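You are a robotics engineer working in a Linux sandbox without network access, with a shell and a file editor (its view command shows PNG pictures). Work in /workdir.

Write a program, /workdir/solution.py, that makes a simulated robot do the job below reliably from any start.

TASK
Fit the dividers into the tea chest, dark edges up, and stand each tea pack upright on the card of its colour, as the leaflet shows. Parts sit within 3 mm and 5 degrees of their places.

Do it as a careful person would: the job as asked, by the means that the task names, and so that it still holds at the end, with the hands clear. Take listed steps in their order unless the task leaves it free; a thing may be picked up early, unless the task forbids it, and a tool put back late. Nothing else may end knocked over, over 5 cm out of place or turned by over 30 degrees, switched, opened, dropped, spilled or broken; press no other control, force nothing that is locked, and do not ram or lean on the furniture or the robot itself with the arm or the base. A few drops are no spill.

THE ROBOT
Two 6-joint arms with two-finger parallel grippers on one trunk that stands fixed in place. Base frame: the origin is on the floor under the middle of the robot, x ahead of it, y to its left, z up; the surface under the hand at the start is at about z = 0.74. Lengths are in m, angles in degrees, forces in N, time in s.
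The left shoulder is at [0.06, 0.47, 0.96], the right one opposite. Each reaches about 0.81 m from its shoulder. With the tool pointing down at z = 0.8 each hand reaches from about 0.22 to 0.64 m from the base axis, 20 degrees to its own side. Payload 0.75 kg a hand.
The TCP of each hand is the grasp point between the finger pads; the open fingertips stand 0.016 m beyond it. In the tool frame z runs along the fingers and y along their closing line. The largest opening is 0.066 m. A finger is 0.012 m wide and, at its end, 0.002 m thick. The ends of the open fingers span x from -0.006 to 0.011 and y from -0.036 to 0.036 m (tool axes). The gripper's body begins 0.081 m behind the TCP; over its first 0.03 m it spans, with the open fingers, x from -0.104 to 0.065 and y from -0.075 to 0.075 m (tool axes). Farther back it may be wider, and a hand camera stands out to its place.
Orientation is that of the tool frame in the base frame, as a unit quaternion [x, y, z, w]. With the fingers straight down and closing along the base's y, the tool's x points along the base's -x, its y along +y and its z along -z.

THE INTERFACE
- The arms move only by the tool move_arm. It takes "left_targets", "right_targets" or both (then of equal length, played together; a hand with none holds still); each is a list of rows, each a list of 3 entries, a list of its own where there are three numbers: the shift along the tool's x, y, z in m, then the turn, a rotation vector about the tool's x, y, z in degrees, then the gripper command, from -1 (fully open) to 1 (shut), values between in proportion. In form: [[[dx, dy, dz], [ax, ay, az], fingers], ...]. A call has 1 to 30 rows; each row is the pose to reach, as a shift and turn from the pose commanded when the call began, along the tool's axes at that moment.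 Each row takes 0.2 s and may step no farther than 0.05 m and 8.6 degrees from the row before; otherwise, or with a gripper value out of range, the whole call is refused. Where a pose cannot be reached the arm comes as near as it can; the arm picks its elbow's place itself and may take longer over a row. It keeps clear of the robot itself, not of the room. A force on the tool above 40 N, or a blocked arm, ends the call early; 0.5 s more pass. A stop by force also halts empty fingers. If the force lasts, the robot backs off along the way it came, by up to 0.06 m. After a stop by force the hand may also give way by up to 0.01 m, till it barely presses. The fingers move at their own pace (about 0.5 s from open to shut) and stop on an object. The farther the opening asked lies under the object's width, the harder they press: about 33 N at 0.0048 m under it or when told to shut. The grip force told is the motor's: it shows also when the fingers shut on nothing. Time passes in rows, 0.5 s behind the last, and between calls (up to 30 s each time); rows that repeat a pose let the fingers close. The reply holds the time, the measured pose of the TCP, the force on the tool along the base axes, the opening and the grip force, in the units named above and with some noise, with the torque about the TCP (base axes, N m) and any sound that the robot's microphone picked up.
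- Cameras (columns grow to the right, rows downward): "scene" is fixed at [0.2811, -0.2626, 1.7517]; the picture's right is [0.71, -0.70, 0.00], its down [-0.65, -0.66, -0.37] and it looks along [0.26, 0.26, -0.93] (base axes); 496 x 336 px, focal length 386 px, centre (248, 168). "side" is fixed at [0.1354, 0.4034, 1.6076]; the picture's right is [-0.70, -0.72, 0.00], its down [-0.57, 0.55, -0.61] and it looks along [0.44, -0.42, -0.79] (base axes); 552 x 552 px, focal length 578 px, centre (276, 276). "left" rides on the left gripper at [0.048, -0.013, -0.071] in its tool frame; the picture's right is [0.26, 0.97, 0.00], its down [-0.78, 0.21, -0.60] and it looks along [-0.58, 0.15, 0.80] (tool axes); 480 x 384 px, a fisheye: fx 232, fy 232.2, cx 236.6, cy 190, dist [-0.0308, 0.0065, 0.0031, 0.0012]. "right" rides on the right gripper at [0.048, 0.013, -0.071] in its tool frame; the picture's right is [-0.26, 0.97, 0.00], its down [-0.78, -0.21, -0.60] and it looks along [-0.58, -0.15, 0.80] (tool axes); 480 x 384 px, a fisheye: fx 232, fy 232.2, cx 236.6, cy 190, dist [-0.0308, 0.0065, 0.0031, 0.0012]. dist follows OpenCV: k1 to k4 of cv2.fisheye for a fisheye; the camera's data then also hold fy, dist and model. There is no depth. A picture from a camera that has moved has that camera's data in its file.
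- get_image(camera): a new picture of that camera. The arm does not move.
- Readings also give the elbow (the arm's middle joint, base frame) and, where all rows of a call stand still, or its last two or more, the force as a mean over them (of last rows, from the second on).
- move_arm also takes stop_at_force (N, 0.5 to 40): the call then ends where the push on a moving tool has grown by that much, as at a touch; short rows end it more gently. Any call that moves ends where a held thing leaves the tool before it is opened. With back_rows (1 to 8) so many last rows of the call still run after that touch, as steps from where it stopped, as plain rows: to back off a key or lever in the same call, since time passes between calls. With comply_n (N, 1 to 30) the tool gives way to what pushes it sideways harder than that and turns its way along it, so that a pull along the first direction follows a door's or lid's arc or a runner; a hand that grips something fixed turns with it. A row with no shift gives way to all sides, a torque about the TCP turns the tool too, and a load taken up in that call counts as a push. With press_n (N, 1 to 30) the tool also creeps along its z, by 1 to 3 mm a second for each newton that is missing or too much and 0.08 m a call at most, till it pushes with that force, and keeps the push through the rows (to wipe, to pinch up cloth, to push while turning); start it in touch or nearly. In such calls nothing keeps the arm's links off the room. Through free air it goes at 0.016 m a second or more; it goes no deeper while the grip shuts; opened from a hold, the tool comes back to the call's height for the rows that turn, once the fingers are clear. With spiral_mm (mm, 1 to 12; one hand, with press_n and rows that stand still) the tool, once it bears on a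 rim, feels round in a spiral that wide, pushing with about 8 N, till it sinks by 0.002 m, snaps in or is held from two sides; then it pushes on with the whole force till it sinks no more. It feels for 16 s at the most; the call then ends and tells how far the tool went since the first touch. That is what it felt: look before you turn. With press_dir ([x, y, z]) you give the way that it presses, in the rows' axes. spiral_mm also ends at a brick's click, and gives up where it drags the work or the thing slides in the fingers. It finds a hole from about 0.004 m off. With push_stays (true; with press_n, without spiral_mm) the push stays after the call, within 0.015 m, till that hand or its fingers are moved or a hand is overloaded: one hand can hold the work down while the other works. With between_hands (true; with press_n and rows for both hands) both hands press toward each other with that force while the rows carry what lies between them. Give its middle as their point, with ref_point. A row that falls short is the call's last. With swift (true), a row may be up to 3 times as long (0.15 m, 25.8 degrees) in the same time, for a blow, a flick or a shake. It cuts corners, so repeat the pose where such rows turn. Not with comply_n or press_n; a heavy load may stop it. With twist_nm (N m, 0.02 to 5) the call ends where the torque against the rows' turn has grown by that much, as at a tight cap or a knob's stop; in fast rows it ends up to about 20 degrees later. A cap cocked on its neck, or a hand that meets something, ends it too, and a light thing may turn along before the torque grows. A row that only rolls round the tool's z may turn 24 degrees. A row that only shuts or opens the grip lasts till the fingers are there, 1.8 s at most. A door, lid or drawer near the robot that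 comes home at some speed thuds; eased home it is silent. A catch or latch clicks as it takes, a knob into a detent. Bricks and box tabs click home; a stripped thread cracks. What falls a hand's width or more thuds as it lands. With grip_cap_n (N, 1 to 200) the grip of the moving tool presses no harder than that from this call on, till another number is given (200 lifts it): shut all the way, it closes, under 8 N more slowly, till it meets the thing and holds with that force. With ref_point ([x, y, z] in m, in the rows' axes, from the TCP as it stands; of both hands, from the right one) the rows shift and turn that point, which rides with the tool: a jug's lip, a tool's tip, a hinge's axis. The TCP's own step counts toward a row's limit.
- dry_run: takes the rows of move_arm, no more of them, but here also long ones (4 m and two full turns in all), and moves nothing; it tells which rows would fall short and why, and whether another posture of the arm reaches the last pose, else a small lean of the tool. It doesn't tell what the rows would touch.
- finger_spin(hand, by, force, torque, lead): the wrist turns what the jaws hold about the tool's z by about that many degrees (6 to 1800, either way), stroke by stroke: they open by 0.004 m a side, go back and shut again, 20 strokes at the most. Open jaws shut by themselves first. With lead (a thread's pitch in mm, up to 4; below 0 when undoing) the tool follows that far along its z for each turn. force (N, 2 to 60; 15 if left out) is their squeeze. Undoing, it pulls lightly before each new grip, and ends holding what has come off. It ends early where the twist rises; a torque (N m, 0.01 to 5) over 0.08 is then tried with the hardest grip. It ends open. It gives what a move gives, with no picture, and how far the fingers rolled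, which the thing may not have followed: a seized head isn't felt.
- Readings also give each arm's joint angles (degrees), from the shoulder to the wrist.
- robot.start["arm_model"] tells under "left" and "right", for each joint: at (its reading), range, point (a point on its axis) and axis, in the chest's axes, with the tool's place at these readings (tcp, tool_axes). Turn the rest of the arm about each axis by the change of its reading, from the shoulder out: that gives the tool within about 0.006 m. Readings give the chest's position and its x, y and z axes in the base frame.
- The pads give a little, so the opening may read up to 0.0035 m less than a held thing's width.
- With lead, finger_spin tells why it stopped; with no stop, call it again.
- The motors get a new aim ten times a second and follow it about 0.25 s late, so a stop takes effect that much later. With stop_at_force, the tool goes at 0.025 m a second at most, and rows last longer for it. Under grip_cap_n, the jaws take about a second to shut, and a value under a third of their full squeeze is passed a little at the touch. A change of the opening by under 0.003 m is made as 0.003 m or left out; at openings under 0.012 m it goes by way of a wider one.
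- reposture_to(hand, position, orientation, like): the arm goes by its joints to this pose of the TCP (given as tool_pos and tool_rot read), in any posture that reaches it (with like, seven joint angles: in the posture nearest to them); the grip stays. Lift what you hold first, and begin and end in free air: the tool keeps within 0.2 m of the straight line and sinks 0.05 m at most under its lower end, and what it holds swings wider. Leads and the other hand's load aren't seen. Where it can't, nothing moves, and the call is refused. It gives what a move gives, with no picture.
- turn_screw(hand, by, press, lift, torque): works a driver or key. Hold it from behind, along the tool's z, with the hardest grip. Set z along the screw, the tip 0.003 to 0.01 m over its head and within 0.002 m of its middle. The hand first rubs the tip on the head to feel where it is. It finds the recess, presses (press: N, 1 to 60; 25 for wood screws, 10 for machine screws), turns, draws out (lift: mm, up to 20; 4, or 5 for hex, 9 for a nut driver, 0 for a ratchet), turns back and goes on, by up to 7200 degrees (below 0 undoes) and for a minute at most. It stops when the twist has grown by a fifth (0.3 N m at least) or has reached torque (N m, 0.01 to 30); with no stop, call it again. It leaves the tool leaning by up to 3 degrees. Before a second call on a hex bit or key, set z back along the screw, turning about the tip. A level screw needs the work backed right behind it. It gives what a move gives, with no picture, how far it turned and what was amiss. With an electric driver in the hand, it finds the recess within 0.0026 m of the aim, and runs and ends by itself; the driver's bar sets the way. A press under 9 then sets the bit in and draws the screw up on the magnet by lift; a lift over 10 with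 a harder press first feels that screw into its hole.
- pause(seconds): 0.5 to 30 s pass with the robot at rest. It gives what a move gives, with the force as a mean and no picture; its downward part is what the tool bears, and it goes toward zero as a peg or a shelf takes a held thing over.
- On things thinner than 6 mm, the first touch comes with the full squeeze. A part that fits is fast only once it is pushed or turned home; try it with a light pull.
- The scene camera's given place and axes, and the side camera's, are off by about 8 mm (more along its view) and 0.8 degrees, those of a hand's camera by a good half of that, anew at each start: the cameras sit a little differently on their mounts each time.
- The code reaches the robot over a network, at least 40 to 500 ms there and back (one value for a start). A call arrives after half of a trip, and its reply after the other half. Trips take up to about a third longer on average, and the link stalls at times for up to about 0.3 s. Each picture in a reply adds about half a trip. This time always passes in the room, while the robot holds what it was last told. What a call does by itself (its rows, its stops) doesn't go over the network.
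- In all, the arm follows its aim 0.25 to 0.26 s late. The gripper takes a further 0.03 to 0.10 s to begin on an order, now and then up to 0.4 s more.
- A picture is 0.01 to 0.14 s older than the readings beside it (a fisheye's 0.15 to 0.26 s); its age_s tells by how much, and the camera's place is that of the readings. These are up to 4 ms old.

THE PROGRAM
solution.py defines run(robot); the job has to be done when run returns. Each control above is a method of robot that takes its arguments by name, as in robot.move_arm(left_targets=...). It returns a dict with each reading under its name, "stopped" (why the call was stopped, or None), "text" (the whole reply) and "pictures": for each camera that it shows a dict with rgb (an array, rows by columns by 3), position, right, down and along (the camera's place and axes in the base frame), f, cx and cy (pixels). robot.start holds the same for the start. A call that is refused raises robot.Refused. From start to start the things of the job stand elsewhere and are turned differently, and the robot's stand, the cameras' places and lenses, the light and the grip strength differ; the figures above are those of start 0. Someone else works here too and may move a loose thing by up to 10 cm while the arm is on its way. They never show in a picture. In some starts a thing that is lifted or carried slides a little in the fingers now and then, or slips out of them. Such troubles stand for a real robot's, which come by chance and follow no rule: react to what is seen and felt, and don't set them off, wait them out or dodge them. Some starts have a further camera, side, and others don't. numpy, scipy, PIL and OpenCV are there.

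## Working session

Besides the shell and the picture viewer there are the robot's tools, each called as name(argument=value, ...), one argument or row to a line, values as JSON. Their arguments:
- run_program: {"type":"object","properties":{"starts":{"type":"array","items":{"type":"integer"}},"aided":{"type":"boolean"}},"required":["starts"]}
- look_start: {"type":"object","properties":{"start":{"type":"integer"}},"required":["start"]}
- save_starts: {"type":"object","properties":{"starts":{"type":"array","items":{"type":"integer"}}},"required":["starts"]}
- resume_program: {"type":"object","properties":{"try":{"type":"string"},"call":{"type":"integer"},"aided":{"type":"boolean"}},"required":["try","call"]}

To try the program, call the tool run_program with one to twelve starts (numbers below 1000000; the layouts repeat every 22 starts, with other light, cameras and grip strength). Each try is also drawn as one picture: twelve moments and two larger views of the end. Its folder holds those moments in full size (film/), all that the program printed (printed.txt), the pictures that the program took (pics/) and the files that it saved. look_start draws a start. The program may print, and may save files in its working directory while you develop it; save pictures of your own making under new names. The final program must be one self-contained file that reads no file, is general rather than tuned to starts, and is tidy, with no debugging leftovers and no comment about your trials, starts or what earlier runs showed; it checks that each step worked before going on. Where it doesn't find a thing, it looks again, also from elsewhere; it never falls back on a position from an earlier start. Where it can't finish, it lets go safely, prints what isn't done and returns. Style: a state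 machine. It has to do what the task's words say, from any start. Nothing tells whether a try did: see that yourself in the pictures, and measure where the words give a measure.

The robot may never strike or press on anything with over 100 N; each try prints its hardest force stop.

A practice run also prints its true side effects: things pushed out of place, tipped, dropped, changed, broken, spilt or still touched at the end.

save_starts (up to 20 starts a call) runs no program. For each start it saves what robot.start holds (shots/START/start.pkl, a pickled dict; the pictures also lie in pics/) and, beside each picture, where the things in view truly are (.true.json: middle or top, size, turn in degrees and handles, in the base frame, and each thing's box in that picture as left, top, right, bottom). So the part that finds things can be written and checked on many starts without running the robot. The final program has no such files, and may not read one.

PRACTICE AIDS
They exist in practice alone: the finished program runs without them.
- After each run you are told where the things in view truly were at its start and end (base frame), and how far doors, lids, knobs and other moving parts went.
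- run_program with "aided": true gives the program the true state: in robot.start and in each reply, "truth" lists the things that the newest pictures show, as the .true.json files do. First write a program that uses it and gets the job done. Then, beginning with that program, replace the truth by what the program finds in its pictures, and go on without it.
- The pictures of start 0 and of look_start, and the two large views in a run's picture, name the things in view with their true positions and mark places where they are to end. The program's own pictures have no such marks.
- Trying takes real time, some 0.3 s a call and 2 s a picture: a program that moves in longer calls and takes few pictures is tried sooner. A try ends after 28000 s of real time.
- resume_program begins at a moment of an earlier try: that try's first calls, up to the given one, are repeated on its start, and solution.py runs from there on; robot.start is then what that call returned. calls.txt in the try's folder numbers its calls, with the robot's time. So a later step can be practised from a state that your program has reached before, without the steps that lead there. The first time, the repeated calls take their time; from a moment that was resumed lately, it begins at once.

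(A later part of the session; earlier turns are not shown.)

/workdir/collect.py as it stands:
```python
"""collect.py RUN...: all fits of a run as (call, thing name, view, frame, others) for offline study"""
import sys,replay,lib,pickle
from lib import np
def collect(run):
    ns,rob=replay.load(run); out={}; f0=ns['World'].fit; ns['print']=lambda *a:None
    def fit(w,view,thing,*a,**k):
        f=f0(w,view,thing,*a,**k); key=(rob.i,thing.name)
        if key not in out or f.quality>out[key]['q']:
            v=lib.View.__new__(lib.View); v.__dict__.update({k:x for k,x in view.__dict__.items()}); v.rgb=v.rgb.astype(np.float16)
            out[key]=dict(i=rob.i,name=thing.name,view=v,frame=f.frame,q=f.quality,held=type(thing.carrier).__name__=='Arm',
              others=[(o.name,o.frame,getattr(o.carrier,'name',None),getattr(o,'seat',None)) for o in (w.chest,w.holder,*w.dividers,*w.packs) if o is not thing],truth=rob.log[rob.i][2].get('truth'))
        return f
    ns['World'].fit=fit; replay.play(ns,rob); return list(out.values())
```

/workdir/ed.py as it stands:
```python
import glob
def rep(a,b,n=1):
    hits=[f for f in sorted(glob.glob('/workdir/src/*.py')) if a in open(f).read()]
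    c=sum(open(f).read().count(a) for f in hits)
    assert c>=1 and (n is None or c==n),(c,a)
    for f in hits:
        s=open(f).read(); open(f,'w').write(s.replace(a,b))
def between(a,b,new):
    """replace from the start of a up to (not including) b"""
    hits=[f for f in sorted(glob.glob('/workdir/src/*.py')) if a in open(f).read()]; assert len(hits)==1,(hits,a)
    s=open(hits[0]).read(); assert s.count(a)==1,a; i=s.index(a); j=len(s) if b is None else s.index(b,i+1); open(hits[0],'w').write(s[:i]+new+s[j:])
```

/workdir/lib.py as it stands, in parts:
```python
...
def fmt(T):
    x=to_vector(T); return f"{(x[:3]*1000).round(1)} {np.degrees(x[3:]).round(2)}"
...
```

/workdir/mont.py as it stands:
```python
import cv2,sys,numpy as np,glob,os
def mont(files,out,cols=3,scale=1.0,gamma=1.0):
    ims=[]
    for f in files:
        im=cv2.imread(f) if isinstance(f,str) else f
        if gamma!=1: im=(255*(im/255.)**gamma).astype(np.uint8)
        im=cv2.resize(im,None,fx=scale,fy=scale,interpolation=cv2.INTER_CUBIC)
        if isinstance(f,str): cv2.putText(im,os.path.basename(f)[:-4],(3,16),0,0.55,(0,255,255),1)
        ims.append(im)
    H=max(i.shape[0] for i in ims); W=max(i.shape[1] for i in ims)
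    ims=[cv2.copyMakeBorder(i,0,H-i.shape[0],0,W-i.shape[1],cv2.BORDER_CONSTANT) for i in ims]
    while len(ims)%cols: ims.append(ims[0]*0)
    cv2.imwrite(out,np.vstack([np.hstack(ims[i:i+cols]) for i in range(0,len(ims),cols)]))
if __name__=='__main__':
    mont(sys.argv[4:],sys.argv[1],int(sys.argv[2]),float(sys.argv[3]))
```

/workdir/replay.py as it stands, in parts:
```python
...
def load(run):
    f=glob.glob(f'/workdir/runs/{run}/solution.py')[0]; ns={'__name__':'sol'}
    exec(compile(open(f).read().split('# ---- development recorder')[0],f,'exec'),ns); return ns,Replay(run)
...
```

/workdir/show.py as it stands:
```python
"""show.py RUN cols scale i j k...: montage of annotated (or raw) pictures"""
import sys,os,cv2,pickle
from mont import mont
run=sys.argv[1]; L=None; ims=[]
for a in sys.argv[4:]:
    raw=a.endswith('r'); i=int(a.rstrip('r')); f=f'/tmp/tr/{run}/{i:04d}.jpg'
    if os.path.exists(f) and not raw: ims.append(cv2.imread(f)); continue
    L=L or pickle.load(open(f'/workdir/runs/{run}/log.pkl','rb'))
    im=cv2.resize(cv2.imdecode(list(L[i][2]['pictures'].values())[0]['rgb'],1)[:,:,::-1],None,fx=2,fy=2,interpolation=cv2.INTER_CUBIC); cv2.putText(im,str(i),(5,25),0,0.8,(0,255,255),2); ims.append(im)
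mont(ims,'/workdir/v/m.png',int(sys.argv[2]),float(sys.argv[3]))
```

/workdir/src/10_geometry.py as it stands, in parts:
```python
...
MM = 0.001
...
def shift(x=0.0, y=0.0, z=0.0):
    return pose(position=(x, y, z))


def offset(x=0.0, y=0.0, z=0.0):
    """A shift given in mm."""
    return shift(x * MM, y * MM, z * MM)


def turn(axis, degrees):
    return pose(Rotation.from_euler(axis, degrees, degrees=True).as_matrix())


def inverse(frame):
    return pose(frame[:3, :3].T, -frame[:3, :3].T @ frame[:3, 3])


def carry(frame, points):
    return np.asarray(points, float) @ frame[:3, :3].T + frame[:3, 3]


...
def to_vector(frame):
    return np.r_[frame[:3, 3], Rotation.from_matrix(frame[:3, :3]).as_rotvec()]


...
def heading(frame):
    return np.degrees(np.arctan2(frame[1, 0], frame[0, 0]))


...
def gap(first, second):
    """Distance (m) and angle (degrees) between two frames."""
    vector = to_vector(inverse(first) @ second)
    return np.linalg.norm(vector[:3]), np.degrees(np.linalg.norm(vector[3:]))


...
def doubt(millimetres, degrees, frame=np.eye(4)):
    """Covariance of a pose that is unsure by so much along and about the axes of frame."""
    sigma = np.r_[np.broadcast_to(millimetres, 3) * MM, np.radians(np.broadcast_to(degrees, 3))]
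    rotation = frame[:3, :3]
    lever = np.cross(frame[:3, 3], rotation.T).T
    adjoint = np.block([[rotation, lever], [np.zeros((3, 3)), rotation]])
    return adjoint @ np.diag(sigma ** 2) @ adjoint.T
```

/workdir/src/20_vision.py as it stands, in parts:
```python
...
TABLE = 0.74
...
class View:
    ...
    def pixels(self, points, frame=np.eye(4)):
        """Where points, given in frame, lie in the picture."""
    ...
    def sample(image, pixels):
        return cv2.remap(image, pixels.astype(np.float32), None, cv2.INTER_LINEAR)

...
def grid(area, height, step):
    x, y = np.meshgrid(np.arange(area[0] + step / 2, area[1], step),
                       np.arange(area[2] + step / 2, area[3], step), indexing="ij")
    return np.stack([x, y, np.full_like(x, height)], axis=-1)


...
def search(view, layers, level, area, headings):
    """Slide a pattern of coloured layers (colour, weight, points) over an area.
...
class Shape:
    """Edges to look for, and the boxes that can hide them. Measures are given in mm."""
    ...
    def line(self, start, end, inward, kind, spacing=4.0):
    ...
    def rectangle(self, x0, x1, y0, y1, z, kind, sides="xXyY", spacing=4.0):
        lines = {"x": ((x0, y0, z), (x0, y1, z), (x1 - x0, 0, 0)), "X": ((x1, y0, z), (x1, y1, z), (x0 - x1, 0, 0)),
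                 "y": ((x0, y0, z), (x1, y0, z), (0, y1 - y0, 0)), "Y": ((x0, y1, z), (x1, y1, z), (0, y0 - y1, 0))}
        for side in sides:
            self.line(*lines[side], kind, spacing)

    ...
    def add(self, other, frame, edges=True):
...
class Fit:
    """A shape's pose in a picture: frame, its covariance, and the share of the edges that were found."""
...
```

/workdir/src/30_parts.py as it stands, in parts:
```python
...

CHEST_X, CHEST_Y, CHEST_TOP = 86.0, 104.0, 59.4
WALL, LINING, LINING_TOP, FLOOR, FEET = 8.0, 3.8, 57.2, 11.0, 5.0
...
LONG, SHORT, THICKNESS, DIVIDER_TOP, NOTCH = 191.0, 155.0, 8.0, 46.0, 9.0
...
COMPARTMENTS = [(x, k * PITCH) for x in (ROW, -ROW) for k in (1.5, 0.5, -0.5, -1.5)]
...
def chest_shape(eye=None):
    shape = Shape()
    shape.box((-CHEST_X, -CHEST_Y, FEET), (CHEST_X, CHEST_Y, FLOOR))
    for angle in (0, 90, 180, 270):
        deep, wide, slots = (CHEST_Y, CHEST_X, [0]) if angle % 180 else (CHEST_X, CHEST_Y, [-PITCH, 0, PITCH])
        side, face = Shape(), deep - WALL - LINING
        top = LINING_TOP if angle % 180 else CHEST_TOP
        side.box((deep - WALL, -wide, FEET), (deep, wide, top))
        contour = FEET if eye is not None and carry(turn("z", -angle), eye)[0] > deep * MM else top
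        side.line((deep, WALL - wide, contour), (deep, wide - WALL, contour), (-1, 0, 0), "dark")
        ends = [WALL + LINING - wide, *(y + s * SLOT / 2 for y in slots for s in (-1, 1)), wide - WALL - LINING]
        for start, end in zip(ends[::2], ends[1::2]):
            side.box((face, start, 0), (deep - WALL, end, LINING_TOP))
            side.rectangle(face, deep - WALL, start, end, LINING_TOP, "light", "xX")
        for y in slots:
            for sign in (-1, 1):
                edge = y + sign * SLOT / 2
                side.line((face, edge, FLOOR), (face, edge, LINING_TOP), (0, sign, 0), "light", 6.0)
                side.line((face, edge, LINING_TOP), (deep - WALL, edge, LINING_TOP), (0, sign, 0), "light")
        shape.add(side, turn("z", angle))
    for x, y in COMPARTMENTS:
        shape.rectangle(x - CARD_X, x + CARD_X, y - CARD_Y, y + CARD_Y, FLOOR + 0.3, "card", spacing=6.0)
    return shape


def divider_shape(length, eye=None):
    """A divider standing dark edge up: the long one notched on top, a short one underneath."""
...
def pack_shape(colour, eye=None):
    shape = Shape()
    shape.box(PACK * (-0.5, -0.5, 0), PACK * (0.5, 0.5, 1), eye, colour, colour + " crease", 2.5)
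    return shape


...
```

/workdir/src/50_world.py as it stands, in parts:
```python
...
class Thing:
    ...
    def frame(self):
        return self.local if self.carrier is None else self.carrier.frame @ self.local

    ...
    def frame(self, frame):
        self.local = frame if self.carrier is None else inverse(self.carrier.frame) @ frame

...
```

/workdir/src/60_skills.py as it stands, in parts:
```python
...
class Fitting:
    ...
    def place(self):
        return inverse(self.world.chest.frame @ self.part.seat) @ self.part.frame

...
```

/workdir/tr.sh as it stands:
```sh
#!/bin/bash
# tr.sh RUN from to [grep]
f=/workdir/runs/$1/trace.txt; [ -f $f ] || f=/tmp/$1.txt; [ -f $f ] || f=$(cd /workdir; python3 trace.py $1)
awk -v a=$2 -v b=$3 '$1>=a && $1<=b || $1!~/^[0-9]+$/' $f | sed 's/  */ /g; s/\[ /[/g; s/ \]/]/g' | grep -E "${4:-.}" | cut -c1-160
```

```bash
cd /workdir && ./tr.sh 017_start5 0 2000 "STATE (fit|check)_part (green|purple)"; ./tr.sh 017_start0 0 2000 "STATE (fit|check)_part (orange|white)"; for s in 5 0 1 2; do echo $s; grep -E "fit .* d=" runs/017_start$s/trace.txt | python3 -c "
import sys,re
for l in sys.stdin:
    m=re.findall(r'\[(.*?)\]',l); t=list(map(float,m[0].split())); r=list(map(float,m[1].split())); i=int(l.split()[0]); q=float(re.search(r'q=(\S+)',l)[1])
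    if i>64 and q>.5 and 'chest' not in l and 'holder' not in l and (max(map(abs,t))>6 or max(map(abs,r))>2.5): print(' '.join(l.split()))
"; grep TEXT runs/017_start$s/trace.txt | cut -c1-150 | head -3; done
```

```text
 295 STATE fit_part green pack t=466
 310 STATE check_part green pack t=488
 407 STATE fit_part purple pack t=625
 427 STATE check_part purple pack t=651
 316 STATE fit_part orange pack t=488
 340 STATE check_part orange pack t=520
 373 STATE fit_part white pack t=568
5
133 fit short divider q=0.55 n=96 d= [-6. 0. 1.3] [0.38 3.02 0.22]
138 fit short divider q=0.58 n=93 d= [-4.8 0.1 1.1] [0.41 2.58 0.23]
0
253 fit yellow pack q=0.87 n=131 d= [-0.3 0.1 -8.1] [-0.08 0.53 -0.03]
285 fit red pack q=0.86 n=131 d= [ -0.4 -0.2 -14.4] [-0.32 0.66 0.2 ]
1
137 fit short divider q=0.63 n=67 d= [ 2.3 -0.1 0.4] [ 0.25 -3.85 -0.2 ]
137 fit short divider q=0.67 n=67 d= [ 2.6 -0.3 1.1] [ 0.48 -4.32 -0.48]
2
86 fit long divider q=0.58 n=130 d= [ 8.8 0.1 -0.3] [ 0.64 0.87 -0.06]
128 fit short divider q=0.63 n=113 d= [-7.6 -0.1 3.4] [0.45 1.3 0.09]
136 fit short divider q=0.62 n=113 d= [-6.3 0. 2.3] [0.48 1.39 0.13]
156 fit short divider q=0.63 n=128 d= [-2. 0.2 -0. ] [0.09 2.96 0.58]
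388 fit white pack q=0.90 n=121 d= [ 0.3 0.5 -6.3] [ 0.1 0.74 -0.03]
```

```bash
cd /workdir && ./tr.sh 017_start5 302 312 | grep -v STATE; ./tr.sh 017_start0 324 342 | grep -v STATE; ./tr.sh 017_start0 373 390 | grep -v STATE
```

```text
 302 fit green pack q=0.89 n=132 d= [0.2 -0.6 -0.] [-0.49 -0.1 0.03]
 302 fit chest q=0.57 n=382 d= [-0.6 -0.2 -0.5] [0.69 0.07 0.04]
 302 fit chest q=0.57 n=382 d= [-0.7 -0.1 -0.4] [0.76 0.11 0.05]
 302 fit chest q=0.33 n=476 d= [0.1 -1.3 -0.3] [0.24 0.52 -0.04]
 302 SEEN [0.3 -0.1 34.] [-0.33 -0.17 -0.03]
 302 > centre
 303 FEEL r [369. -46. 841.] err [-1.3 -1.7 -1.2] [-0.3 -0. -0.1] w=33.8 F=[-0.6, -0.6, -0.6] at [-1.3 -2.1 4.8] [-0.28 -0.02 -0.12]
 304 fit green pack q=0.83 n=92 d= [0.3 -0.5 -0.1] [-0.41 -0.21 0.01]
 304 fit chest q=0.64 n=350 d= [-1.4 -2.1 -2.5] [0.35 0.08 -0.11]
 304 fit chest q=0.63 n=350 d= [-1.4 -2.1 -2.5] [0.35 0.1 -0.11]
 304 SEEN [-0.1 -0.4 5.8] [-0.05 -0.06 0.05]
 305 move r [368. -47. 837.] err [-0.2 1. 1.3] [0.4 -0.1 -0.] w=33.8 F=[-1.9, -0.9, 0.9] at [0.1 1.6 4.3] [0.38 -0.14 -0.04]
 306 move r [368. -47. 837.] err [0.6 0.7 0.4] [-0.1 0. -0.1] w=33.8 F=[-0.8, -2.6, 0.1] at [0.6 0.5 3.4] [-0.07 0. -0.05]
 307 FEEL r [368. -47. 832.] err [0.2 0.1 2.6] [-0.1 0.1 0.] w=33.8 F=[-0.5, -0.3, 9.4] at [0.1 -0. 0.6] [-0.07 0.1 0.04]
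 308 FEEL r [368. -47. 834.] err [-1. -0.3 0.9] [-0.2 0.4 -0.2] w=33.8 F=[-2.1, -2.8, -0.4]
 309 grip (42.0,) w=41.9
 310 move r [367. -48. 890.] err [0.3 0.6 1.5] [-0. -0.1 0.2] w=41.9 F=[0.7, 0.6, -1.5]
 311 grip (66.0,) w=65.8
 312 fit chest q=0.67 n=522 d= [1.4 2.1 -0.9] [0.68 0.11 -0.04]
 312 fit green pack q=0.66 n=128 d= [-2.7 -1.5 0.2] [-0.11 -0.18 -0.05]
 312 PRINT green pack [-3. -1.3 0.1 -3. -1.4 0.3]
 324 FEEL r [289. -1. 875.] err [-0.2 0.6 0.6] [0.1 -0. -0.] w=33.9 F=[-0.1, 0.2, -0.2] at [-0.2 0.8 34.8] [0.14 -0.02 -0.02]
 325 fit orange pack q=0.68 n=104 d= [-0.1 0.3 -0.3] [0.09 0.23 -0.16]
 325 fit orange pack q=0.68 n=104 d= [-0.2 0.2 -0.3] [0.1 0.29 -0.27]
 325 fit chest q=0.68 n=402 d= [-0.4 -1. -1.1] [0.32 0.54 -0.54]
 325 fit chest q=0.69 n=401 d= [-0.4 -1. -1.1] [0.31 0.57 -0.55]
 325 SEEN [0. 0.9 35.] [0.3 0. 0.74]
 325 > centre
 326 FEEL r [289. -1. 846.] err [-0.7 0.2 -0.9] [-0. 0. 0.] w=33.9 F=[0.3, 0.4, 1.0] at [-0.7 0.2 5.1] [-0.04 0.04 0.05]
 327 fit orange pack q=0.59 n=81 d= [-1.4 0.4 -0.6] [0.16 0.95 -0.11]
 327 fit orange pack q=0.59 n=81 d= [-1.4 0.5 -0.6] [0.25 0.98 -0.05]
 327 fit chest q=0.64 n=396 d= [-0.8 0.6 -0.2] [0.33 0.8 0.27]
 327 fit chest q=0.64 n=396 d= [-0.9 0.6 -0.2] [0.34 0.83 0.28]
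 327 SEEN [-1. -0.4 3.8] [-0.14 0.79 -0.11]
 328 move r [288. -0. 845.] err [0.1 0. -0.7] [0.3 0.2 0.1] w=33.9 F=[-0.3, 0.4, -0.2] at [-0.2 0.5 2.3] [0.29 0.2 0.07]
 329 FEEL r [288. -0. 840.] err [0.1 2.5 2.] [0.5 0.1 0.] w=33.9 F=[-0.4, -3.5, -0.1] at [-0. 3.4 0.] [0.54 0.1 0.05]
 330 move r [288. -0. 845.] err [0.2 1.2 0.8] [0.3 0.1 0.2] w=33.9 F=[0.4, 2.9, -3.0] at [0.1 1.6 3.7] [0.25 0.08 0.17]
 331 move r [288. -0. 845.] err [0.3 0.4 0.2] [0.1 -0.1 -0.1] w=33.9 F=[1.0, 1.4, -0.7] at [0.4 0.5 3.2] [0.11 -0.06 -0.11]
 332 FEEL r [288. -0. 840.] err [0.8 -0.1 0.9] [0.1 -0.3 -0.1] w=33.9 F=[-0.8, -1.1, 2.4] at [1.3 0. -1.1] [0.11 -0.34 -0.08]
 333 move r [288. -0. 845.] err [1. 1.8 1.8] [0.3 -0.2 -0.] w=33.9 F=[0.5, -0.5, -1.1] at [1.3 2.2 4.8] [0.32 -0.18 -0.04]
 334 move r [288. -0. 845.] err [-0.4 -1. -1.4] [-0.1 0.1 -0.1] w=33.9 F=[1.2, 2.4, -1.2] at [-0.6 -1.3 1.6] [-0.14 0.09 -0.07]
 335 move r [288. -0. 845.] err [0.4 1.1 1.7] [0.3 0.1 -0.2] w=33.9 F=[0.7, -1.1, -1.3] at [0.3 1.5 4.7] [0.26 0.06 -0.2]
 336 move r [288. -0. 845.] err [-0.5 0.4 0.5] [0.1 0.1 -0.] w=33.9 F=[1.4, 1.2, -0.3] at [-0.6 0.6 3.5] [0.08 0.08 -0.01]
 337 FEEL r [288. -0. 840.] err [0.4 -0.1 0.9] [0.1 -0.2 0.] w=33.9 F=[-0.4, 0.3, 2.3] at [0.7 -0. -1.1] [0.07 -0.23 0.03]
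 338 FEEL r [288. -1. 841.] err [0.1 -1.2 0.1] [-0.3 -0.2 -0.2] w=33.9 F=[0.0, -0.5, 0.3]
 339 grip (42.0,) w=42.0
 340 move r [288. -1. 895.] err [0.9 -0.3 1.] [0.1 0.1 -0.] w=42.0 F=[0.4, 0.1, -1.6]
 341 grip (66.0,) w=65.8
 342 fit chest q=0.60 n=454 d= [0.2 0.7 0.3] [0.27 0.49 0.01]
 342 fit orange pack q=0.61 n=100 d= [1.5 -1.6 0.1] [0.13 -0.08 -0.07]
 342 PRINT orange pack [1.4 -1.8 0.1 1.4 -1.8 0.2]
 373 move r [627. -312. 934.] err [-0.5 -0.1 -3.1] [-0. 0.3 0.4] w=33.9 F=[-0.1, -0.2, -1.6]
 373 > run
 374 move r [291. -105. 929.] err [0.2 0.1 1.3] [0.3 0. 0.4] w=33.9 F=[0.0, 0.1, 0.2] at [-7.8 -7.5 97.4] [0.33 -0.01 0.38]
 375 fit white pack q=0.80 n=93 d= [0.5 0.8 -0.3] [0.41 -0.28 -0.04]
 375 fit white pack q=0.82 n=95 d= [0.3 1.2 -0.2] [0.63 -0.22 0.02]
 375 fit chest q=0.58 n=261 d= [-0.2 0.6 1.1] [0.62 0.15 0.16]
 375 fit chest q=0.59 n=266 d= [-0.2 0.8 1.1] [0.79 0.15 0.2]
 375 fit chest q=0.43 n=313 d= [7.9 0.2 1.5] [-0.48 -0.05 0.08]
 375 SEEN [-7.3 -7.6 97.2] [-0.79 -0.33 -0.04]
 375 > enter
 376 move r [298. -97. 888.] err [0.6 -0.2 1.2] [0.2 0. 0.1] w=33.9 F=[0.1, 0.4, -1.1] at [0.6 -0. 56.4] [0.16 0. 0.07]
 377 fit white pack q=0.80 n=131 d= [-0.1 1.1 -0.4] [0.7 0.14 -0.24]
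 377 fit white pack q=0.82 n=131 d= [-0.1 1.2 -0.5] [0.8 0.16 -0.25]
 377 fit chest q=0.48 n=210 d= [0.5 -1.3 1.5] [0.16 -0.48 -0.52]
 377 fit chest q=0.52 n=213 d= [0.9 -1.6 1.9] [0.11 -0.79 -0.77]
 377 fit chest q=0.39 n=302 d= [-21. 1.8 -4.1] [1.51 -0.81 -0.16]
 377 SEEN [2. 0.7 54.9] [0.93 1.03 0.58]
 378 move r [296. -96. 888.] err [-0.7 -1.2 -1.7] [-0.5 0.3 0.] w=33.9 F=[0.4, -1.3, 1.0] at [-1.3 -1.9 51.5] [-0.47 0.34 0.03]
 379 move r [296. -96. 888.] err [0.4 -1.4 0.7] [-0.2 -0.1 -0.1] w=33.9 F=[0.5, 0.7, -1.9] at [0.5 -1.7 53.9] [-0.23 -0.11 -0.06]
 380 move r [296. -96. 888.] err [-0.5 0.9 0.5] [0.1 -0.3 0.1] w=33.9 F=[-0.9, -1.8, -0.9] at [0. 1.1 53.7] [0.12 -0.34 0.1]
 381 FEEL r [296. -96. 869.] err [-0.4 1.1 0.4] [0. -0. 0.2] w=33.9 F=[0.9, -0.2, 1.6] at [-0.3 1.1 34.6] [0.03 -0.03 0.2]
 382 fit white pack q=0.87 n=131 d= [0.1 1. 0.5] [0.57 -0.22 -0.17]
 382 fit chest q=0.39 n=196 d= [-1. -1.8 -4.1] [0.45 0.43 0.52]
 382 fit chest q=0.48 n=178 d= [-1.5 0.5 1.3] [0.18 0.13 0.59]
 382 fit chest q=0.43 n=233 d= [-16.1 0. 2.2] [-0.43 0.59 0.84]
 382 PRINT the chest is not to be seen
```

```bash
cd /workdir && ./tr.sh 017_start0 279 292 | grep -vE "STATE|chest"; python3 show.py 017_start0 3 0.6 281 285 253 377 382 342; cp v/m.png v/m1.png; python3 show.py 017_start5 2 0.9 302 304
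```

```text
 279 fit red pack q=0.94 n=153 d= [-1.1 -0.4 -2.3] [0.13 -0.23 0.12]
 280 move r [597. -229. 828.] err [0.5 -0.6 -0.8] [-0.1 0.2 0.] w=54.2 F=[0.9, -0.1, 0.5]
 281 fit red pack q=0.93 n=153 d= [-0.2 0.2 -1.8] [0.12 -0.28 -0.12]
 282 grip (0.0, 10) w=33.9
 283 move r [597. -231. 934.] err [-0.8 -1.3 -3.1] [-0.1 0.3 -0.1] w=33.9 F=[0.5, -0.9, -1.8]
 283 > run
 284 move r [286. 38. 928.] err [-2.6 -1.9 2.7] [0.4 -0. 0.6] w=33.9 F=[-0.2, -1.8, 0.0] at [-10.6 -9.3 98.7] [0.36 -0.04 0.57]
 285 fit red pack q=0.46 n=129 d= [-0.6 -0.2 -0.5] [-0.16 1.36 0.04]
 285 fit red pack q=0.86 n=131 d= [-0.4 -0.2 -14.4] [-0.32 0.66 0.2]
 285 SEEN [-11. -12.3 82.5] [-0.85 0.56 0.47]
 285 > enter
 286 move r [293. 48. 904.] err [-0. -0.3 2.6] [0.1 -0.1 -0.2] w=33.9 F=[-1.1, -4.6, -1.2] at [0.1 -0.1 57.9] [0.11 -0.1 -0.23]
 287 fit red pack q=0.81 n=132 d= [-0. 0.2 0.1] [0.08 -0.02 -0.02]
 287 SEEN [0.5 0.6 57.9] [0.38 0.09 -0.38]
 288 move r [292. 48. 902.] err [-0.3 0.5 1.5] [0.3 -0.1 0.3] w=33.9 F=[-0.5, -0.3, 1.1] at [-0. 1. 54.7] [0.28 -0.15 0.27]
 289 move r [292. 48. 902.] err [-0.3 0.5 -0.8] [0.2 -0.1 -0.2] w=33.9 F=[-1.9, -4.4, -0.7] at [-0. 0.9 52.4] [0.22 -0.15 -0.18]
 290 FEEL r [292. 48. 883.] err [1.1 0.9 1.2] [0.4 -0.1 0.1] w=33.9 F=[0.8, 0.9, 0.7] at [1.3 1.6 35.4] [0.44 -0.12 0.08]
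 291 fit red pack q=0.81 n=131 d= [0.1 -0.2 0.2] [-0.41 -0.07 -0.11]
 291 SEEN [1.1 1.7 35.9] [-0.09 -0.2 0.04]
 291 > centre
 292 FEEL r [293. 48. 854.] err [0.3 1.6 1.4] [0.1 0. 0.1] w=33.9 F=[-0.1, 0.3, 1.0] at [0.3 1.8 7.4] [0.12 0.03 0.13]
```

View /workdir/v/m1.png

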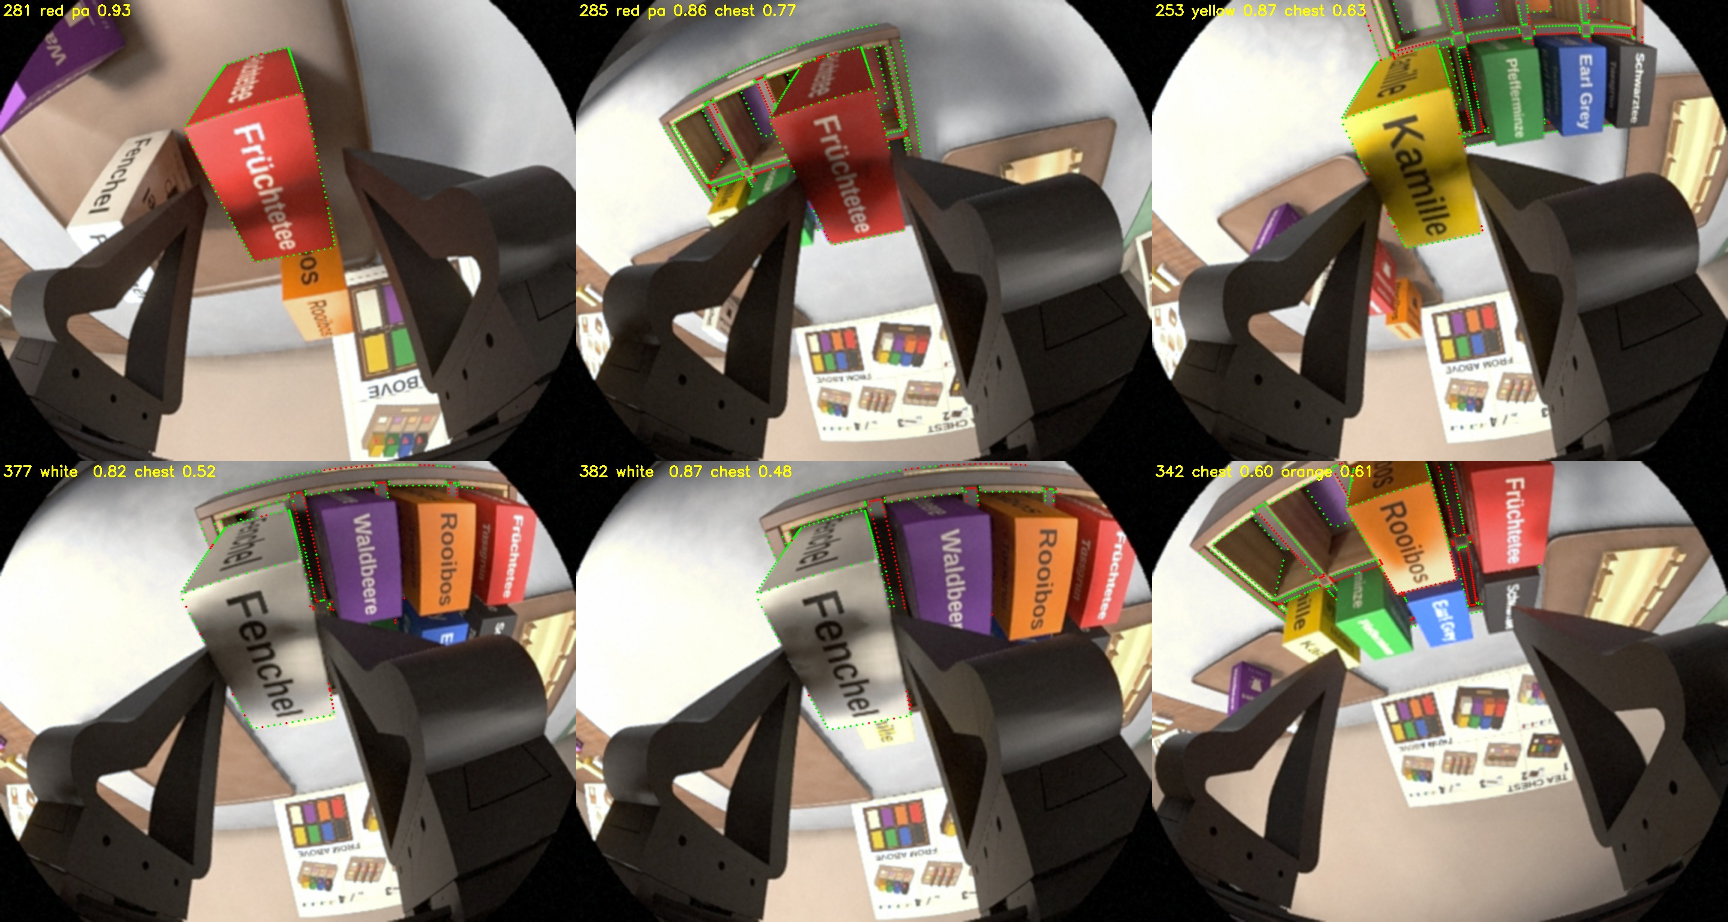

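View /workdir/v/m.png

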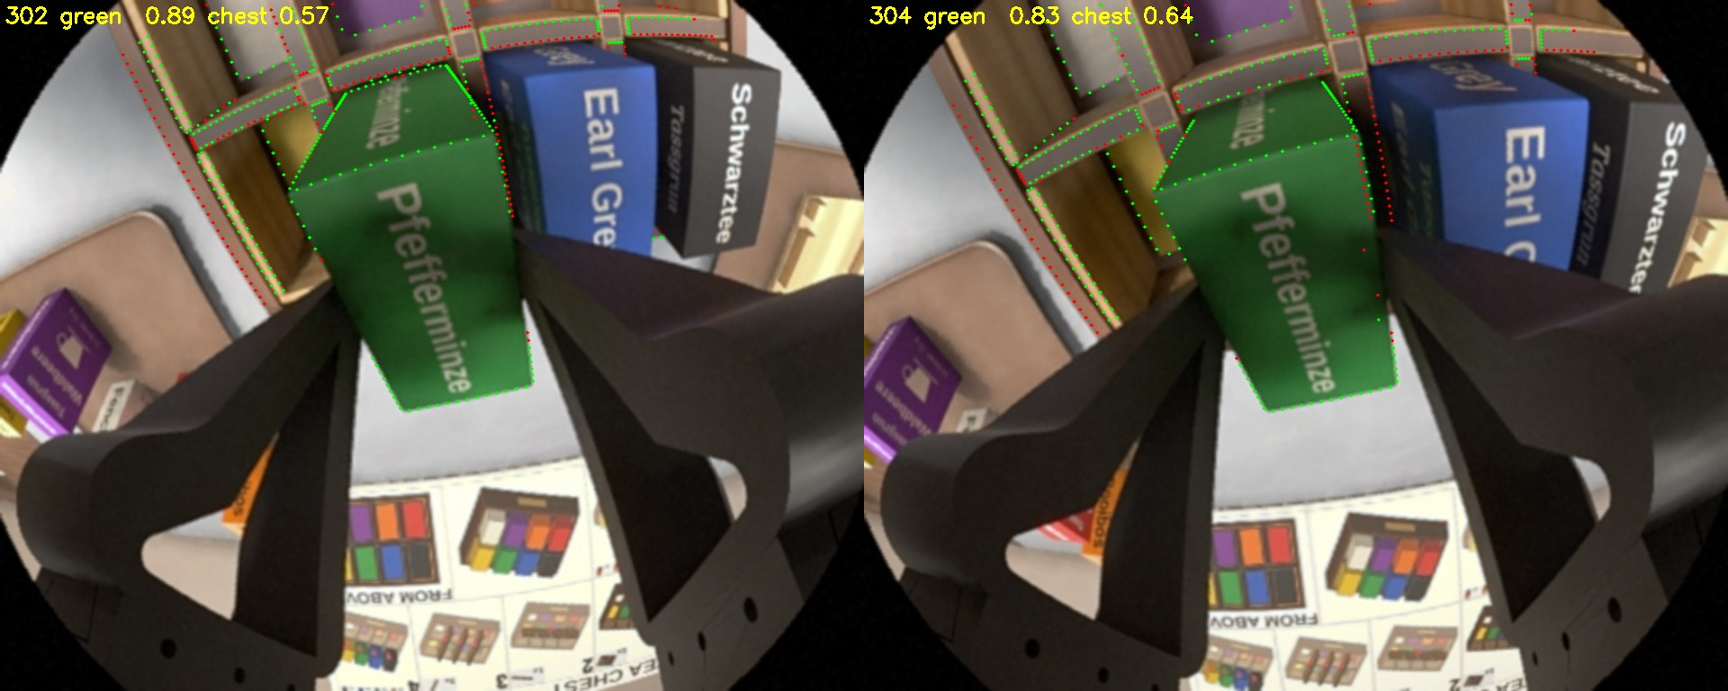

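```bash
cd /workdir && cat > t_c3.py <<'E'
from lib import *
import collect
ims=[]
for run,ids in(('017_start5',(302,304)),('017_start1',None)):
    D=[d for d in collect.collect(run) if d['name']=='chest']
    pickle.dump(D[8:],open(f'/tmp/ch_{run}.pkl','wb'))
E
python3 t_c3.py; cat > t_c4.py <<'E'
from lib import *
D=pickle.load(open('/tmp/ch_017_start5.pkl','rb'))
print([(d['i'],tuple((carry(inverse(d['frame']),d['view'].place[:3,3])*1e3).round().astype(int).tolist())) for d in D][::2])
E
python3 t_c4.py
```

```text
[(51, (-85, -75, 195)), (56, (-100, -58, 116)), (76, (-21, 94, 193)), (86, (-12, 95, 160)), (91, (-10, 76, 124)), (106, (-89, -9, 194)), (114, (-77, -11, 163)), (122, (-78, -11, 178)), (138, (-114, -57, 131)), (146, (-107, -59, 134)), (152, (-103, -58, 101)), (170, (-91, 40, 187)), (184, (-97, 38, 159)), (189, (-74, 35, 126)), (221, (-29, 64, 248)), (230, (-23, 83, 192)), (237, (-24, 83, 181)), (251, (-26, 81, 205)), (266, (-14, 33, 211)), (270, (-15, 31, 161)), (297, (-25, -21, 250)), (302, (-15, -14, 188)), (312, (-16, -15, 212)), (324, (-15, -62, 208)), (328, (-14, -63, 161)), (348, (-104, 73, 247)), (356, (-93, 82, 187)), (373, (-93, 82, 213)), (386, (-91, 35, 210)), (392, (-93, 34, 159)), (409, (-102, -21, 248)), (418, (-94, -13, 189)), (429, (-94, -16, 213)), (441, (-93, -62, 210)), (445, (-92, -61, 161)), (457, (-164, 8, 167))]
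```

```bash
cd /workdir && cat > t_c4.py <<'E'
from lib import *
D={d['i']:d for d in pickle.load(open('/tmp/ch_017_start5.pkl','rb'))}
ims=[]
for i in(122,266,302,312,418,429):
    d=D[i]; v=d['view']; v.rgb=v.rgb.astype(np.float32); s=0.125
    F=d['frame']
    g=grid((-.045,.030,-.110,-.040),.057,s*MM); im=v.sample(v.rgb,v.pixels(g,F)); im=np.ascontiguousarray((255*(np.clip(im[...,::-1],0,255)/255)**.8).astype(np.uint8))
    for y in(-104,-96,-92.2,-52,-44):
        for r in range(0,600,40): cv2.line(im,(int((y+110)/s),r),(int((y+110)/s),r+10),(0,255,0),1)
    for x in(-4,4):
        for c in range(0,560,40): cv2.line(im,(c,int((x+45)/s)),(c+10,int((x+45)/s)),(0,255,0),1)
    cv2.putText(im,f"{i} {(carry(inverse(F),v.place[:3,3])*1e3).round()}",(5,25),0,.7,(0,255,255),2); ims.append(im)
mont(ims,'v/m.png',3,0.9)
E
python3 t_c4.py
```

```text
(no output)
```

View /workdir/v/m.png

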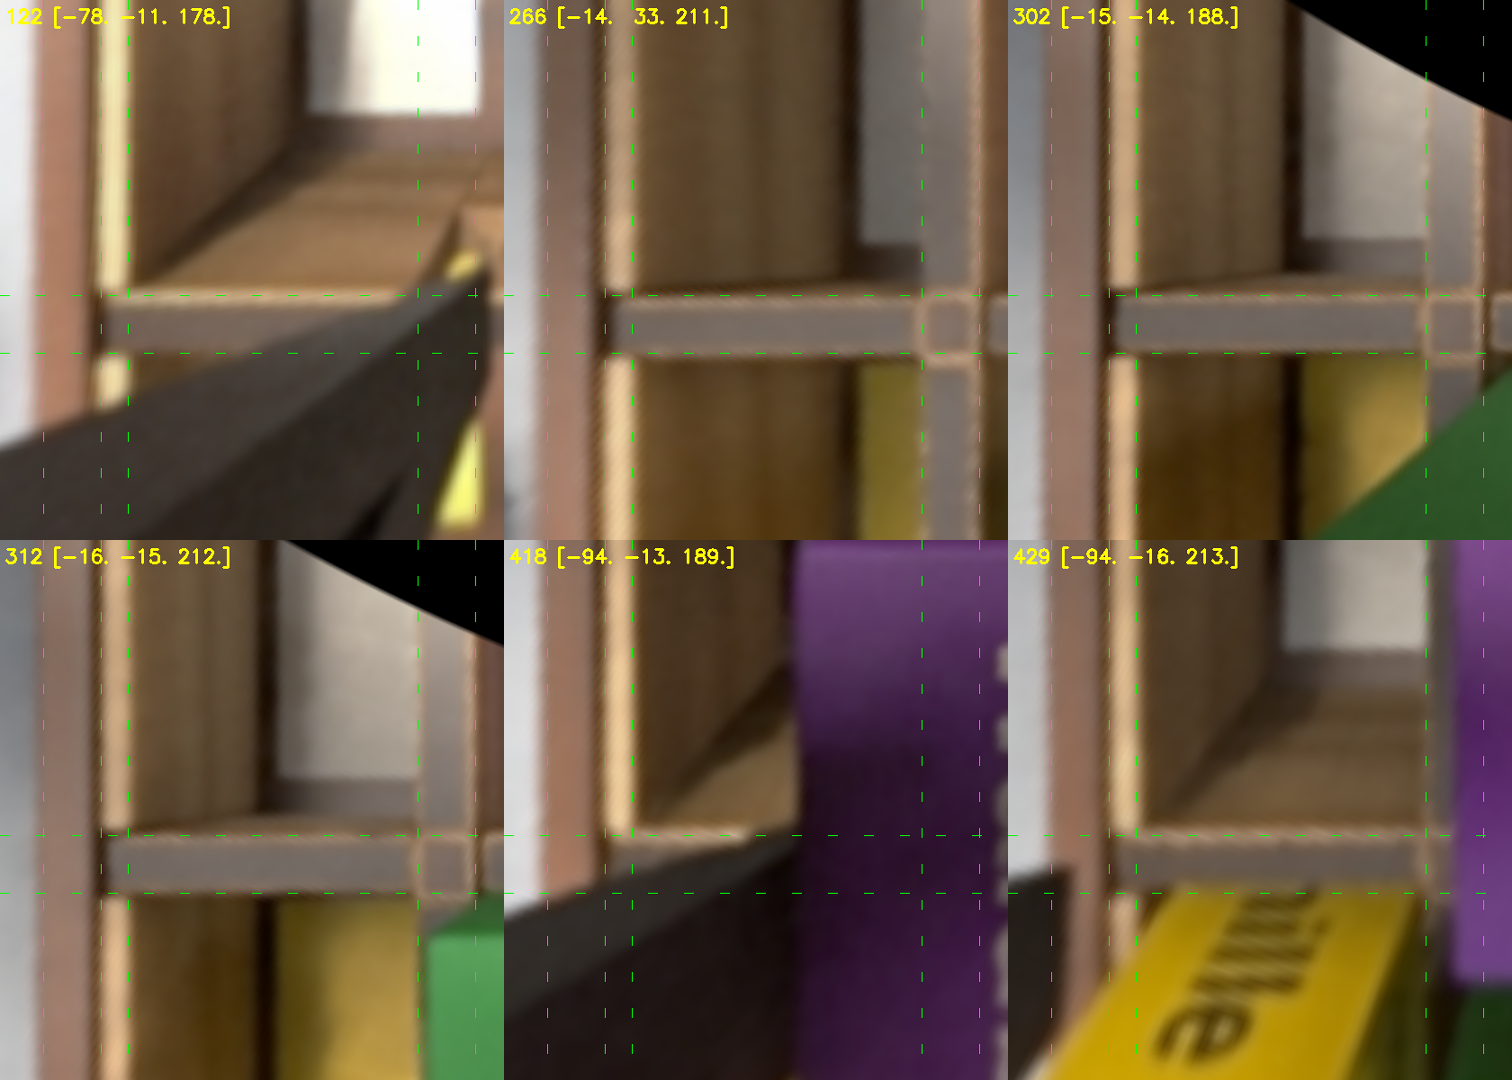

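```bash
cd /workdir && python3 - <<'E'
from ed import *
rep("        top = LINING_TOP if angle % 180 else CHEST_TOP\n","")
rep("(deep, wide, top))","(deep, wide, CHEST_TOP))")
rep("> deep * MM else top","> deep * MM else CHEST_TOP")
rep("86.0, 104.0, 59.4","86.0, 104.0, 59.2")
E
cat > t_c3.py <<'E'
from lib import *
import collect
for run in sys.argv[1:]:
    pickle.dump(collect.collect(run),open(f'/tmp/all_{run}.pkl','wb'))
E
(python3 t_c3.py 017_start5 017_start0 & python3 t_c3.py 017_start1 017_start2; wait); rm /tmp/ch_*; cat > t_c5.py <<'E'
from lib import *
def shp(n,eye=None):
    if 'pack' in n: return pack_shape(n.split()[0],eye)
    return {'chest':chest_shape,'divider holder':holder_shape,'long divider':lambda e:divider_shape(LONG,e),'short divider':lambda e:divider_shape(SHORT,e)}[n](eye)
def tops():
    s=Shape()
    for x,y in COMPARTMENTS:
        sides=('x' if x>0 else 'X')+('y' if y>-70 else '')+('Y' if y<70 else '')
        s.rectangle(x-34.8,x+34.8,y-19.8,y+19.8,57.3,'dark',sides)
    return s
for run in sys.argv[1:]:
    D=[d for d in pickle.load(open(f'/tmp/all_{run}.pkl','rb')) if d['name']=='chest' and any('pack' in o[0] and gap(o[1],d['frame'])[0]<.2 for o in d['others']) and d['i']>150 and d['frame'][0,3]<.36]
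    F0=shift(*np.median([d['frame'][:2,3]+d['frame'][:2,2]*.057 for d in D],0),TABLE)@turn('z',np.median([heading(d['frame']) for d in D]))
    for mode in('none','tops','strips'):
        R=[]
        for d in D:
            v=d['view']; v.rgb=v.rgb.astype(np.float32); oth=Shape()
            for n,F,c,seat in d['others']:
                if 'divider' in n and c=='chest': oth.add(shp(n),seat,mode=='strips')
                elif gap(F,d['frame'])[0]<.2: oth.add(shp(n),inverse(F0)@F,False)
            if mode=='tops': oth.add(tops(),np.eye(4))
            f=Fit(v,lambda e:chest_shape(e).add(oth,np.eye(4)),F0,doubt((1,1,.6),(.25,.25,.4),offset(z=57)))
            e=to_vector(inverse(F0@offset(z=57))@f.frame@offset(z=57)); R.append([*e[:3]*1e3,*np.degrees(e[3:]),f.found/max(1,f.count),f.count])
        R=np.array(R); print(run,mode,len(R),'mean',R.mean(0)[:7],'sd',R.std(0)[:6],'max',abs(R[:,:2]-R[:,:2].mean(0)).max(0),'min',R[:,6:].min(0))
E
python3 t_c5.py 017_start5 017_start0 > /tmp/o1 & python3 t_c5.py 017_start1 017_start2; wait; cat /tmp/o1
```

```text
017_start1 none 41 mean [-0.11  0.12 -1.09  0.18 -0.03 -0.02  0.85] sd [0.62 0.52 0.6  0.12 0.09 0.1 ] max [1.97 1.25] min [ 0.2 56. ]
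017_start1 tops 41 mean [-0.09  0.03 -1.59  0.05 -0.03 -0.02  0.78] sd [0.58 0.71 0.61 0.13 0.08 0.09] max [1.1  1.78] min [  0.15 108.  ]
017_start1 strips 41 mean [ 0.09 -0.03 -1.26  0.19  0.03  0.04  0.68] sd [0.72 0.54 0.55 0.14 0.11 0.13] max [2.37 1.3 ] min [  0.23 148.  ]
017_start2 none 41 mean [-0.35  0.04 -0.95  0.2   0.06 -0.03  0.88] sd [0.68 0.43 0.4  0.14 0.11 0.09] max [1.35 0.87] min [ 0.71 80.  ]
017_start2 tops 41 mean [-0.23 -0.18 -1.22  0.3   0.06 -0.04  0.79] sd [0.71 0.49 0.47 0.15 0.11 0.09] max [1.5  1.08] min [  0.64 134.  ]
017_start2 strips 41 mean [-0.04 -0.08 -0.88  0.32  0.18 -0.02  0.66] sd [0.75 0.42 0.28 0.19 0.13 0.14] max [1.52 0.98] min [  0.56 175.  ]
017_start5 none 43 mean [-0.17  0.38 -1.16  0.22  0.06 -0.05  0.85] sd [0.72 0.56 0.6  0.14 0.11 0.09] max [1.8  1.15] min [ 0.69 44.  ]
017_start5 tops 43 mean [-0.13  0.18 -1.55  0.23  0.04 -0.01  0.79] sd [0.8  0.8  0.66 0.23 0.14 0.09] max [1.76 2.33] min [ 0.64 92.  ]
017_start5 strips 43 mean [ 0.02  0.08 -1.19  0.39  0.13 -0.01  0.68] sd [0.8  0.71 0.51 0.2  0.15 0.09] max [2.1 2.1] min [  0.53 131.  ]
017_start0 none 38 mean [-0.33  0.32 -0.24  0.16  0.14  0.02  0.89] sd [0.85 0.38 0.32 0.09 0.14 0.17] max [1.7  0.65] min [ 0.74 58.  ]
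017_start0 tops 38 mean [-0.34  0.1  -0.43  0.26  0.14  0.03  0.81] sd [0.9  0.45 0.39 0.09 0.15 0.19] max [1.81 0.92] min [  0.59 133.  ]
017_start0 strips 38 mean [-0.14  0.07 -0.06  0.37  0.23  0.05  0.66] sd [0.96 0.4  0.41 0.19 0.13 0.21] max [1.96 0.72] min [  0.46 179.  ]
```

```bash
cd /workdir && cat > t_c6.py <<'E'
from lib import *
def shp(n,eye=None):
    if 'pack' in n: return pack_shape(n.split()[0],eye)
    return {'chest':chest_shape,'divider holder':holder_shape,'long divider':lambda e:divider_shape(LONG,e),'short divider':lambda e:divider_shape(SHORT,e)}[n](eye)
for run in sys.argv[1:]:
    D=[d for d in pickle.load(open(f'/tmp/all_{run}.pkl','rb')) if d['name']=='chest' and any('pack' in o[0] and gap(o[1],d['frame'])[0]<.2 for o in d['others']) and d['i']>150 and d['frame'][0,3]<.36]
    F0=shift(*np.median([d['frame'][:2,3]+d['frame'][:2,2]*.057 for d in D],0),TABLE)@turn('z',np.median([heading(d['frame']) for d in D])); F1=F0
    for d in D:
        v=d['view']; v.rgb=v.rgb.astype(np.float32); oth=Shape()
        for n,F,c,seat in d['others']:
            if 'divider' in n and c=='chest': oth.add(shp(n),seat,False)
            elif gap(F,d['frame'])[0]<.2: oth.add(shp(n),inverse(F0)@F,False)
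        f=Fit(v,lambda e:chest_shape(e).add(oth,np.eye(4)),F1,doubt((.8,.8,.5),(.15,.15,.3),offset(z=57))); F1=f.frame
        t=[t for t in d['truth'] if t['name']=='tea chest']
        print(d['i'],fmt(inverse(F0@offset(z=57))@f.frame@offset(z=57)),f.count,'%.2f'%(f.found/f.count),(carry(inverse(F0),v.place[:3,3])*1e3).round(),t and t[0]['centre'][:2])
E
python3 t_c6.py 017_start5 | sed 's/  */ /g'
```

```text
221 [ 0.8 1.4 -1.8] [0.21 0.05 0.02] 259 0.92 [-25. 64. 248.] [0.338, -0.031]
226 [ 0.9 1.3 -2.1] [0.27 0.08 0.02] 229 0.85 [-21. 82. 200.] [0.338, -0.031]
230 [ 1. 1.1 -1.9] [ 0.24 0.08 -0.05] 218 0.84 [-21. 83. 191.] [0.338, -0.031]
232 [ 1.1 1. -1.9] [ 0.26 0.09 -0.01] 225 0.85 [-22. 84. 200.] [0.338, -0.031]
237 [ 0.8 0.7 -2.1] [ 0.25 0.11 -0.03] 223 0.83 [-22. 83. 180.] [0.338, -0.031]
239 [ 0.4 0.1 -2.7] [0.25 0.14 0.04] 177 0.73 [-23. 83. 151.] [0.338, -0.031]
251 [ 1.1 1.2 -2. ] [0.21 0.1 0.01] 283 0.89 [-23. 82. 204.] [0.338, -0.031]
262 [ 0.5 1.1 -1.6] [ 0.21 0.06 -0.1 ] 262 0.96 [-19. 29. 247.] [0.338, -0.031]
266 [ 0.4 0.7 -1.6] [ 0.2 0.05 -0.16] 224 0.88 [-12. 31. 211.] [0.338, -0.031]
268 [-0.3 0.3 -1.9] [ 0.23 0.03 -0.16] 195 0.81 [-13. 31. 188.] [0.338, -0.031]
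270 [-0.2 -0.2 -2.2] [ 0.18 0.02 -0.1 ] 151 0.90 [-15. 30. 159.] [0.338, -0.031]
287 [ 0.2 0.7 -1.3] [ 0.22 -0.05 -0.06] 263 0.89 [-15. 31. 211.] [0.338, -0.031]
297 [ 0.1 0.7 -1.2] [ 0.22 -0.06 -0.14] 170 0.78 [-23. -23. 249.] [0.338, -0.031]
299 [ 0.2 0.2 -1.1] [ 0.24 -0.05 -0.11] 158 0.83 [-12. -17. 210.] [0.338, -0.031]
302 [-0.3 0.1 -1.1] [ 0.27 -0.01 -0.11] 139 0.91 [-15. -16. 188.] [0.338, -0.031]
304 [-1.6 -1.2 -1.6] [ 0.25 0.08 -0.1 ] 108 0.96 [-16. -18. 158.] [0.338, -0.031]
312 [-0.2 0. -1.4] [ 0.31 0.03 -0.12] 211 0.83 [-16. -17. 211.] [0.338, -0.031]
322 [-0.3 0.1 -1.3] [ 0.29 0. -0.08] 83 0.76 [-22. -75. 246.] [0.338, -0.031]
324 [-0.2 -0.1 -1.2] [ 0.28 -0.01 -0.2 ] 65 0.71 [-14. -62. 208.] [0.338, -0.031]
326 [-0.3 -0.5 -1.2] [ 0.28 -0.01 -0.28] 55 0.78 [-14. -62. 188.] [0.338, -0.031]
328 [-1.1 -1. -1.1] [ 0.28 0.03 -0.4 ] 47 0.79 [-16. -64. 160.] [0.338, -0.031]
338 [-0.6 -0.2 -0.9] [ 0.27 0. -0.12] 91 0.77 [-16. -62. 211.] [0.338, -0.031]
348 [ 0.5 1.3 -1.8] [0.42 0.04 0.01] 260 0.90 [-103. 72. 248.] [0.338, -0.031]
350 [ 0.9 1. -1.7] [0.41 0.04 0.06] 224 0.80 [-92. 81. 210.] [0.338, -0.031]
356 [ 0.5 0.7 -1.7] [0.43 0.08 0.07] 217 0.88 [-93. 81. 188.] [0.338, -0.031]
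358 [ 0.3 0.2 -1.7] [0.4 0.15 0.01] 216 0.80 [-93. 81. 158.] [0.338, -0.031]
373 [ 0.7 0.7 -1.9] [0.41 0.11 0.02] 317 0.85 [-93. 81. 212.] [0.338, -0.031]
383 [ 0.2 0.7 -1.9] [ 0.43 0.19 -0.02] 232 0.91 [-102. 25. 250.] [0.338, -0.031]
386 [-0.1 -0.4 -2.2] [0.4 0.08 0.06] 208 0.77 [-92. 32. 209.] [0.338, -0.031]
390 [-0.2 0.1 -1.6] [ 0.41 0.16 -0.02] 199 0.81 [-94. 31. 187.] [0.338, -0.031]
392 [-0.2 0. -1.3] [0.42 0.18 0. ] 185 0.84 [-93. 33. 159.] [0.338, -0.031]
399 [ 0.2 0.2 -1.7] [ 0.44 0.14 -0.01] 217 0.87 [-93. 31. 211.] [0.338, -0.031]
409 [-0.2 0.6 -1.8] [0.44 0.2 0.04] 160 0.96 [-102. -21. 247.] [0.338, -0.031]
412 [-0.2 0.1 -1.4] [0.43 0.18 0.04] 178 0.80 [-93. -13. 212.] [0.338, -0.031]
418 [-0.6 -0.2 -1.1] [ 0.44 0.19 -0.01] 171 0.85 [-94. -15. 189.] [0.338, -0.031]
420 [-0.8 -0.9 -1.3] [ 0.52 0.39 -0.34] 155 0.87 [-93. -16. 161.] [0.338, -0.031]
429 [-0.4 0. -1.2] [ 0.53 0.25 -0.07] 208 0.85 [-95. -17. 212.] [0.338, -0.031]
439 [-0.8 0.3 -1.1] [ 0.53 0.26 -0.01] 106 0.75 [-102. -71. 249.] [0.338, -0.031]
441 [-0.8 0.2 -1. ] [0.53 0.23 0.07] 75 0.83 [-94. -63. 209.] [0.338, -0.031]
443 [-1.2 -0.5 -1.1] [0.54 0.2 0.07] 73 0.82 [-93. -62. 188.] [0.338, -0.031]
445 [-1. -0.9 -0.6] [ 0.5 0.15 -0.1 ] 63 0.90 [-93. -62. 161.] [0.338, -0.031]
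455 [-0.7 -0.2 -0.8] [0.52 0.09 0.03] 109 0.92 [-93. -63. 212.] [0.338, -0.031]
457 [-1.9 0.1 -1.4] [0.48 0.37 0.17] 127 0.94 [-165. 6. 168.] [0.338, -0.031]
```

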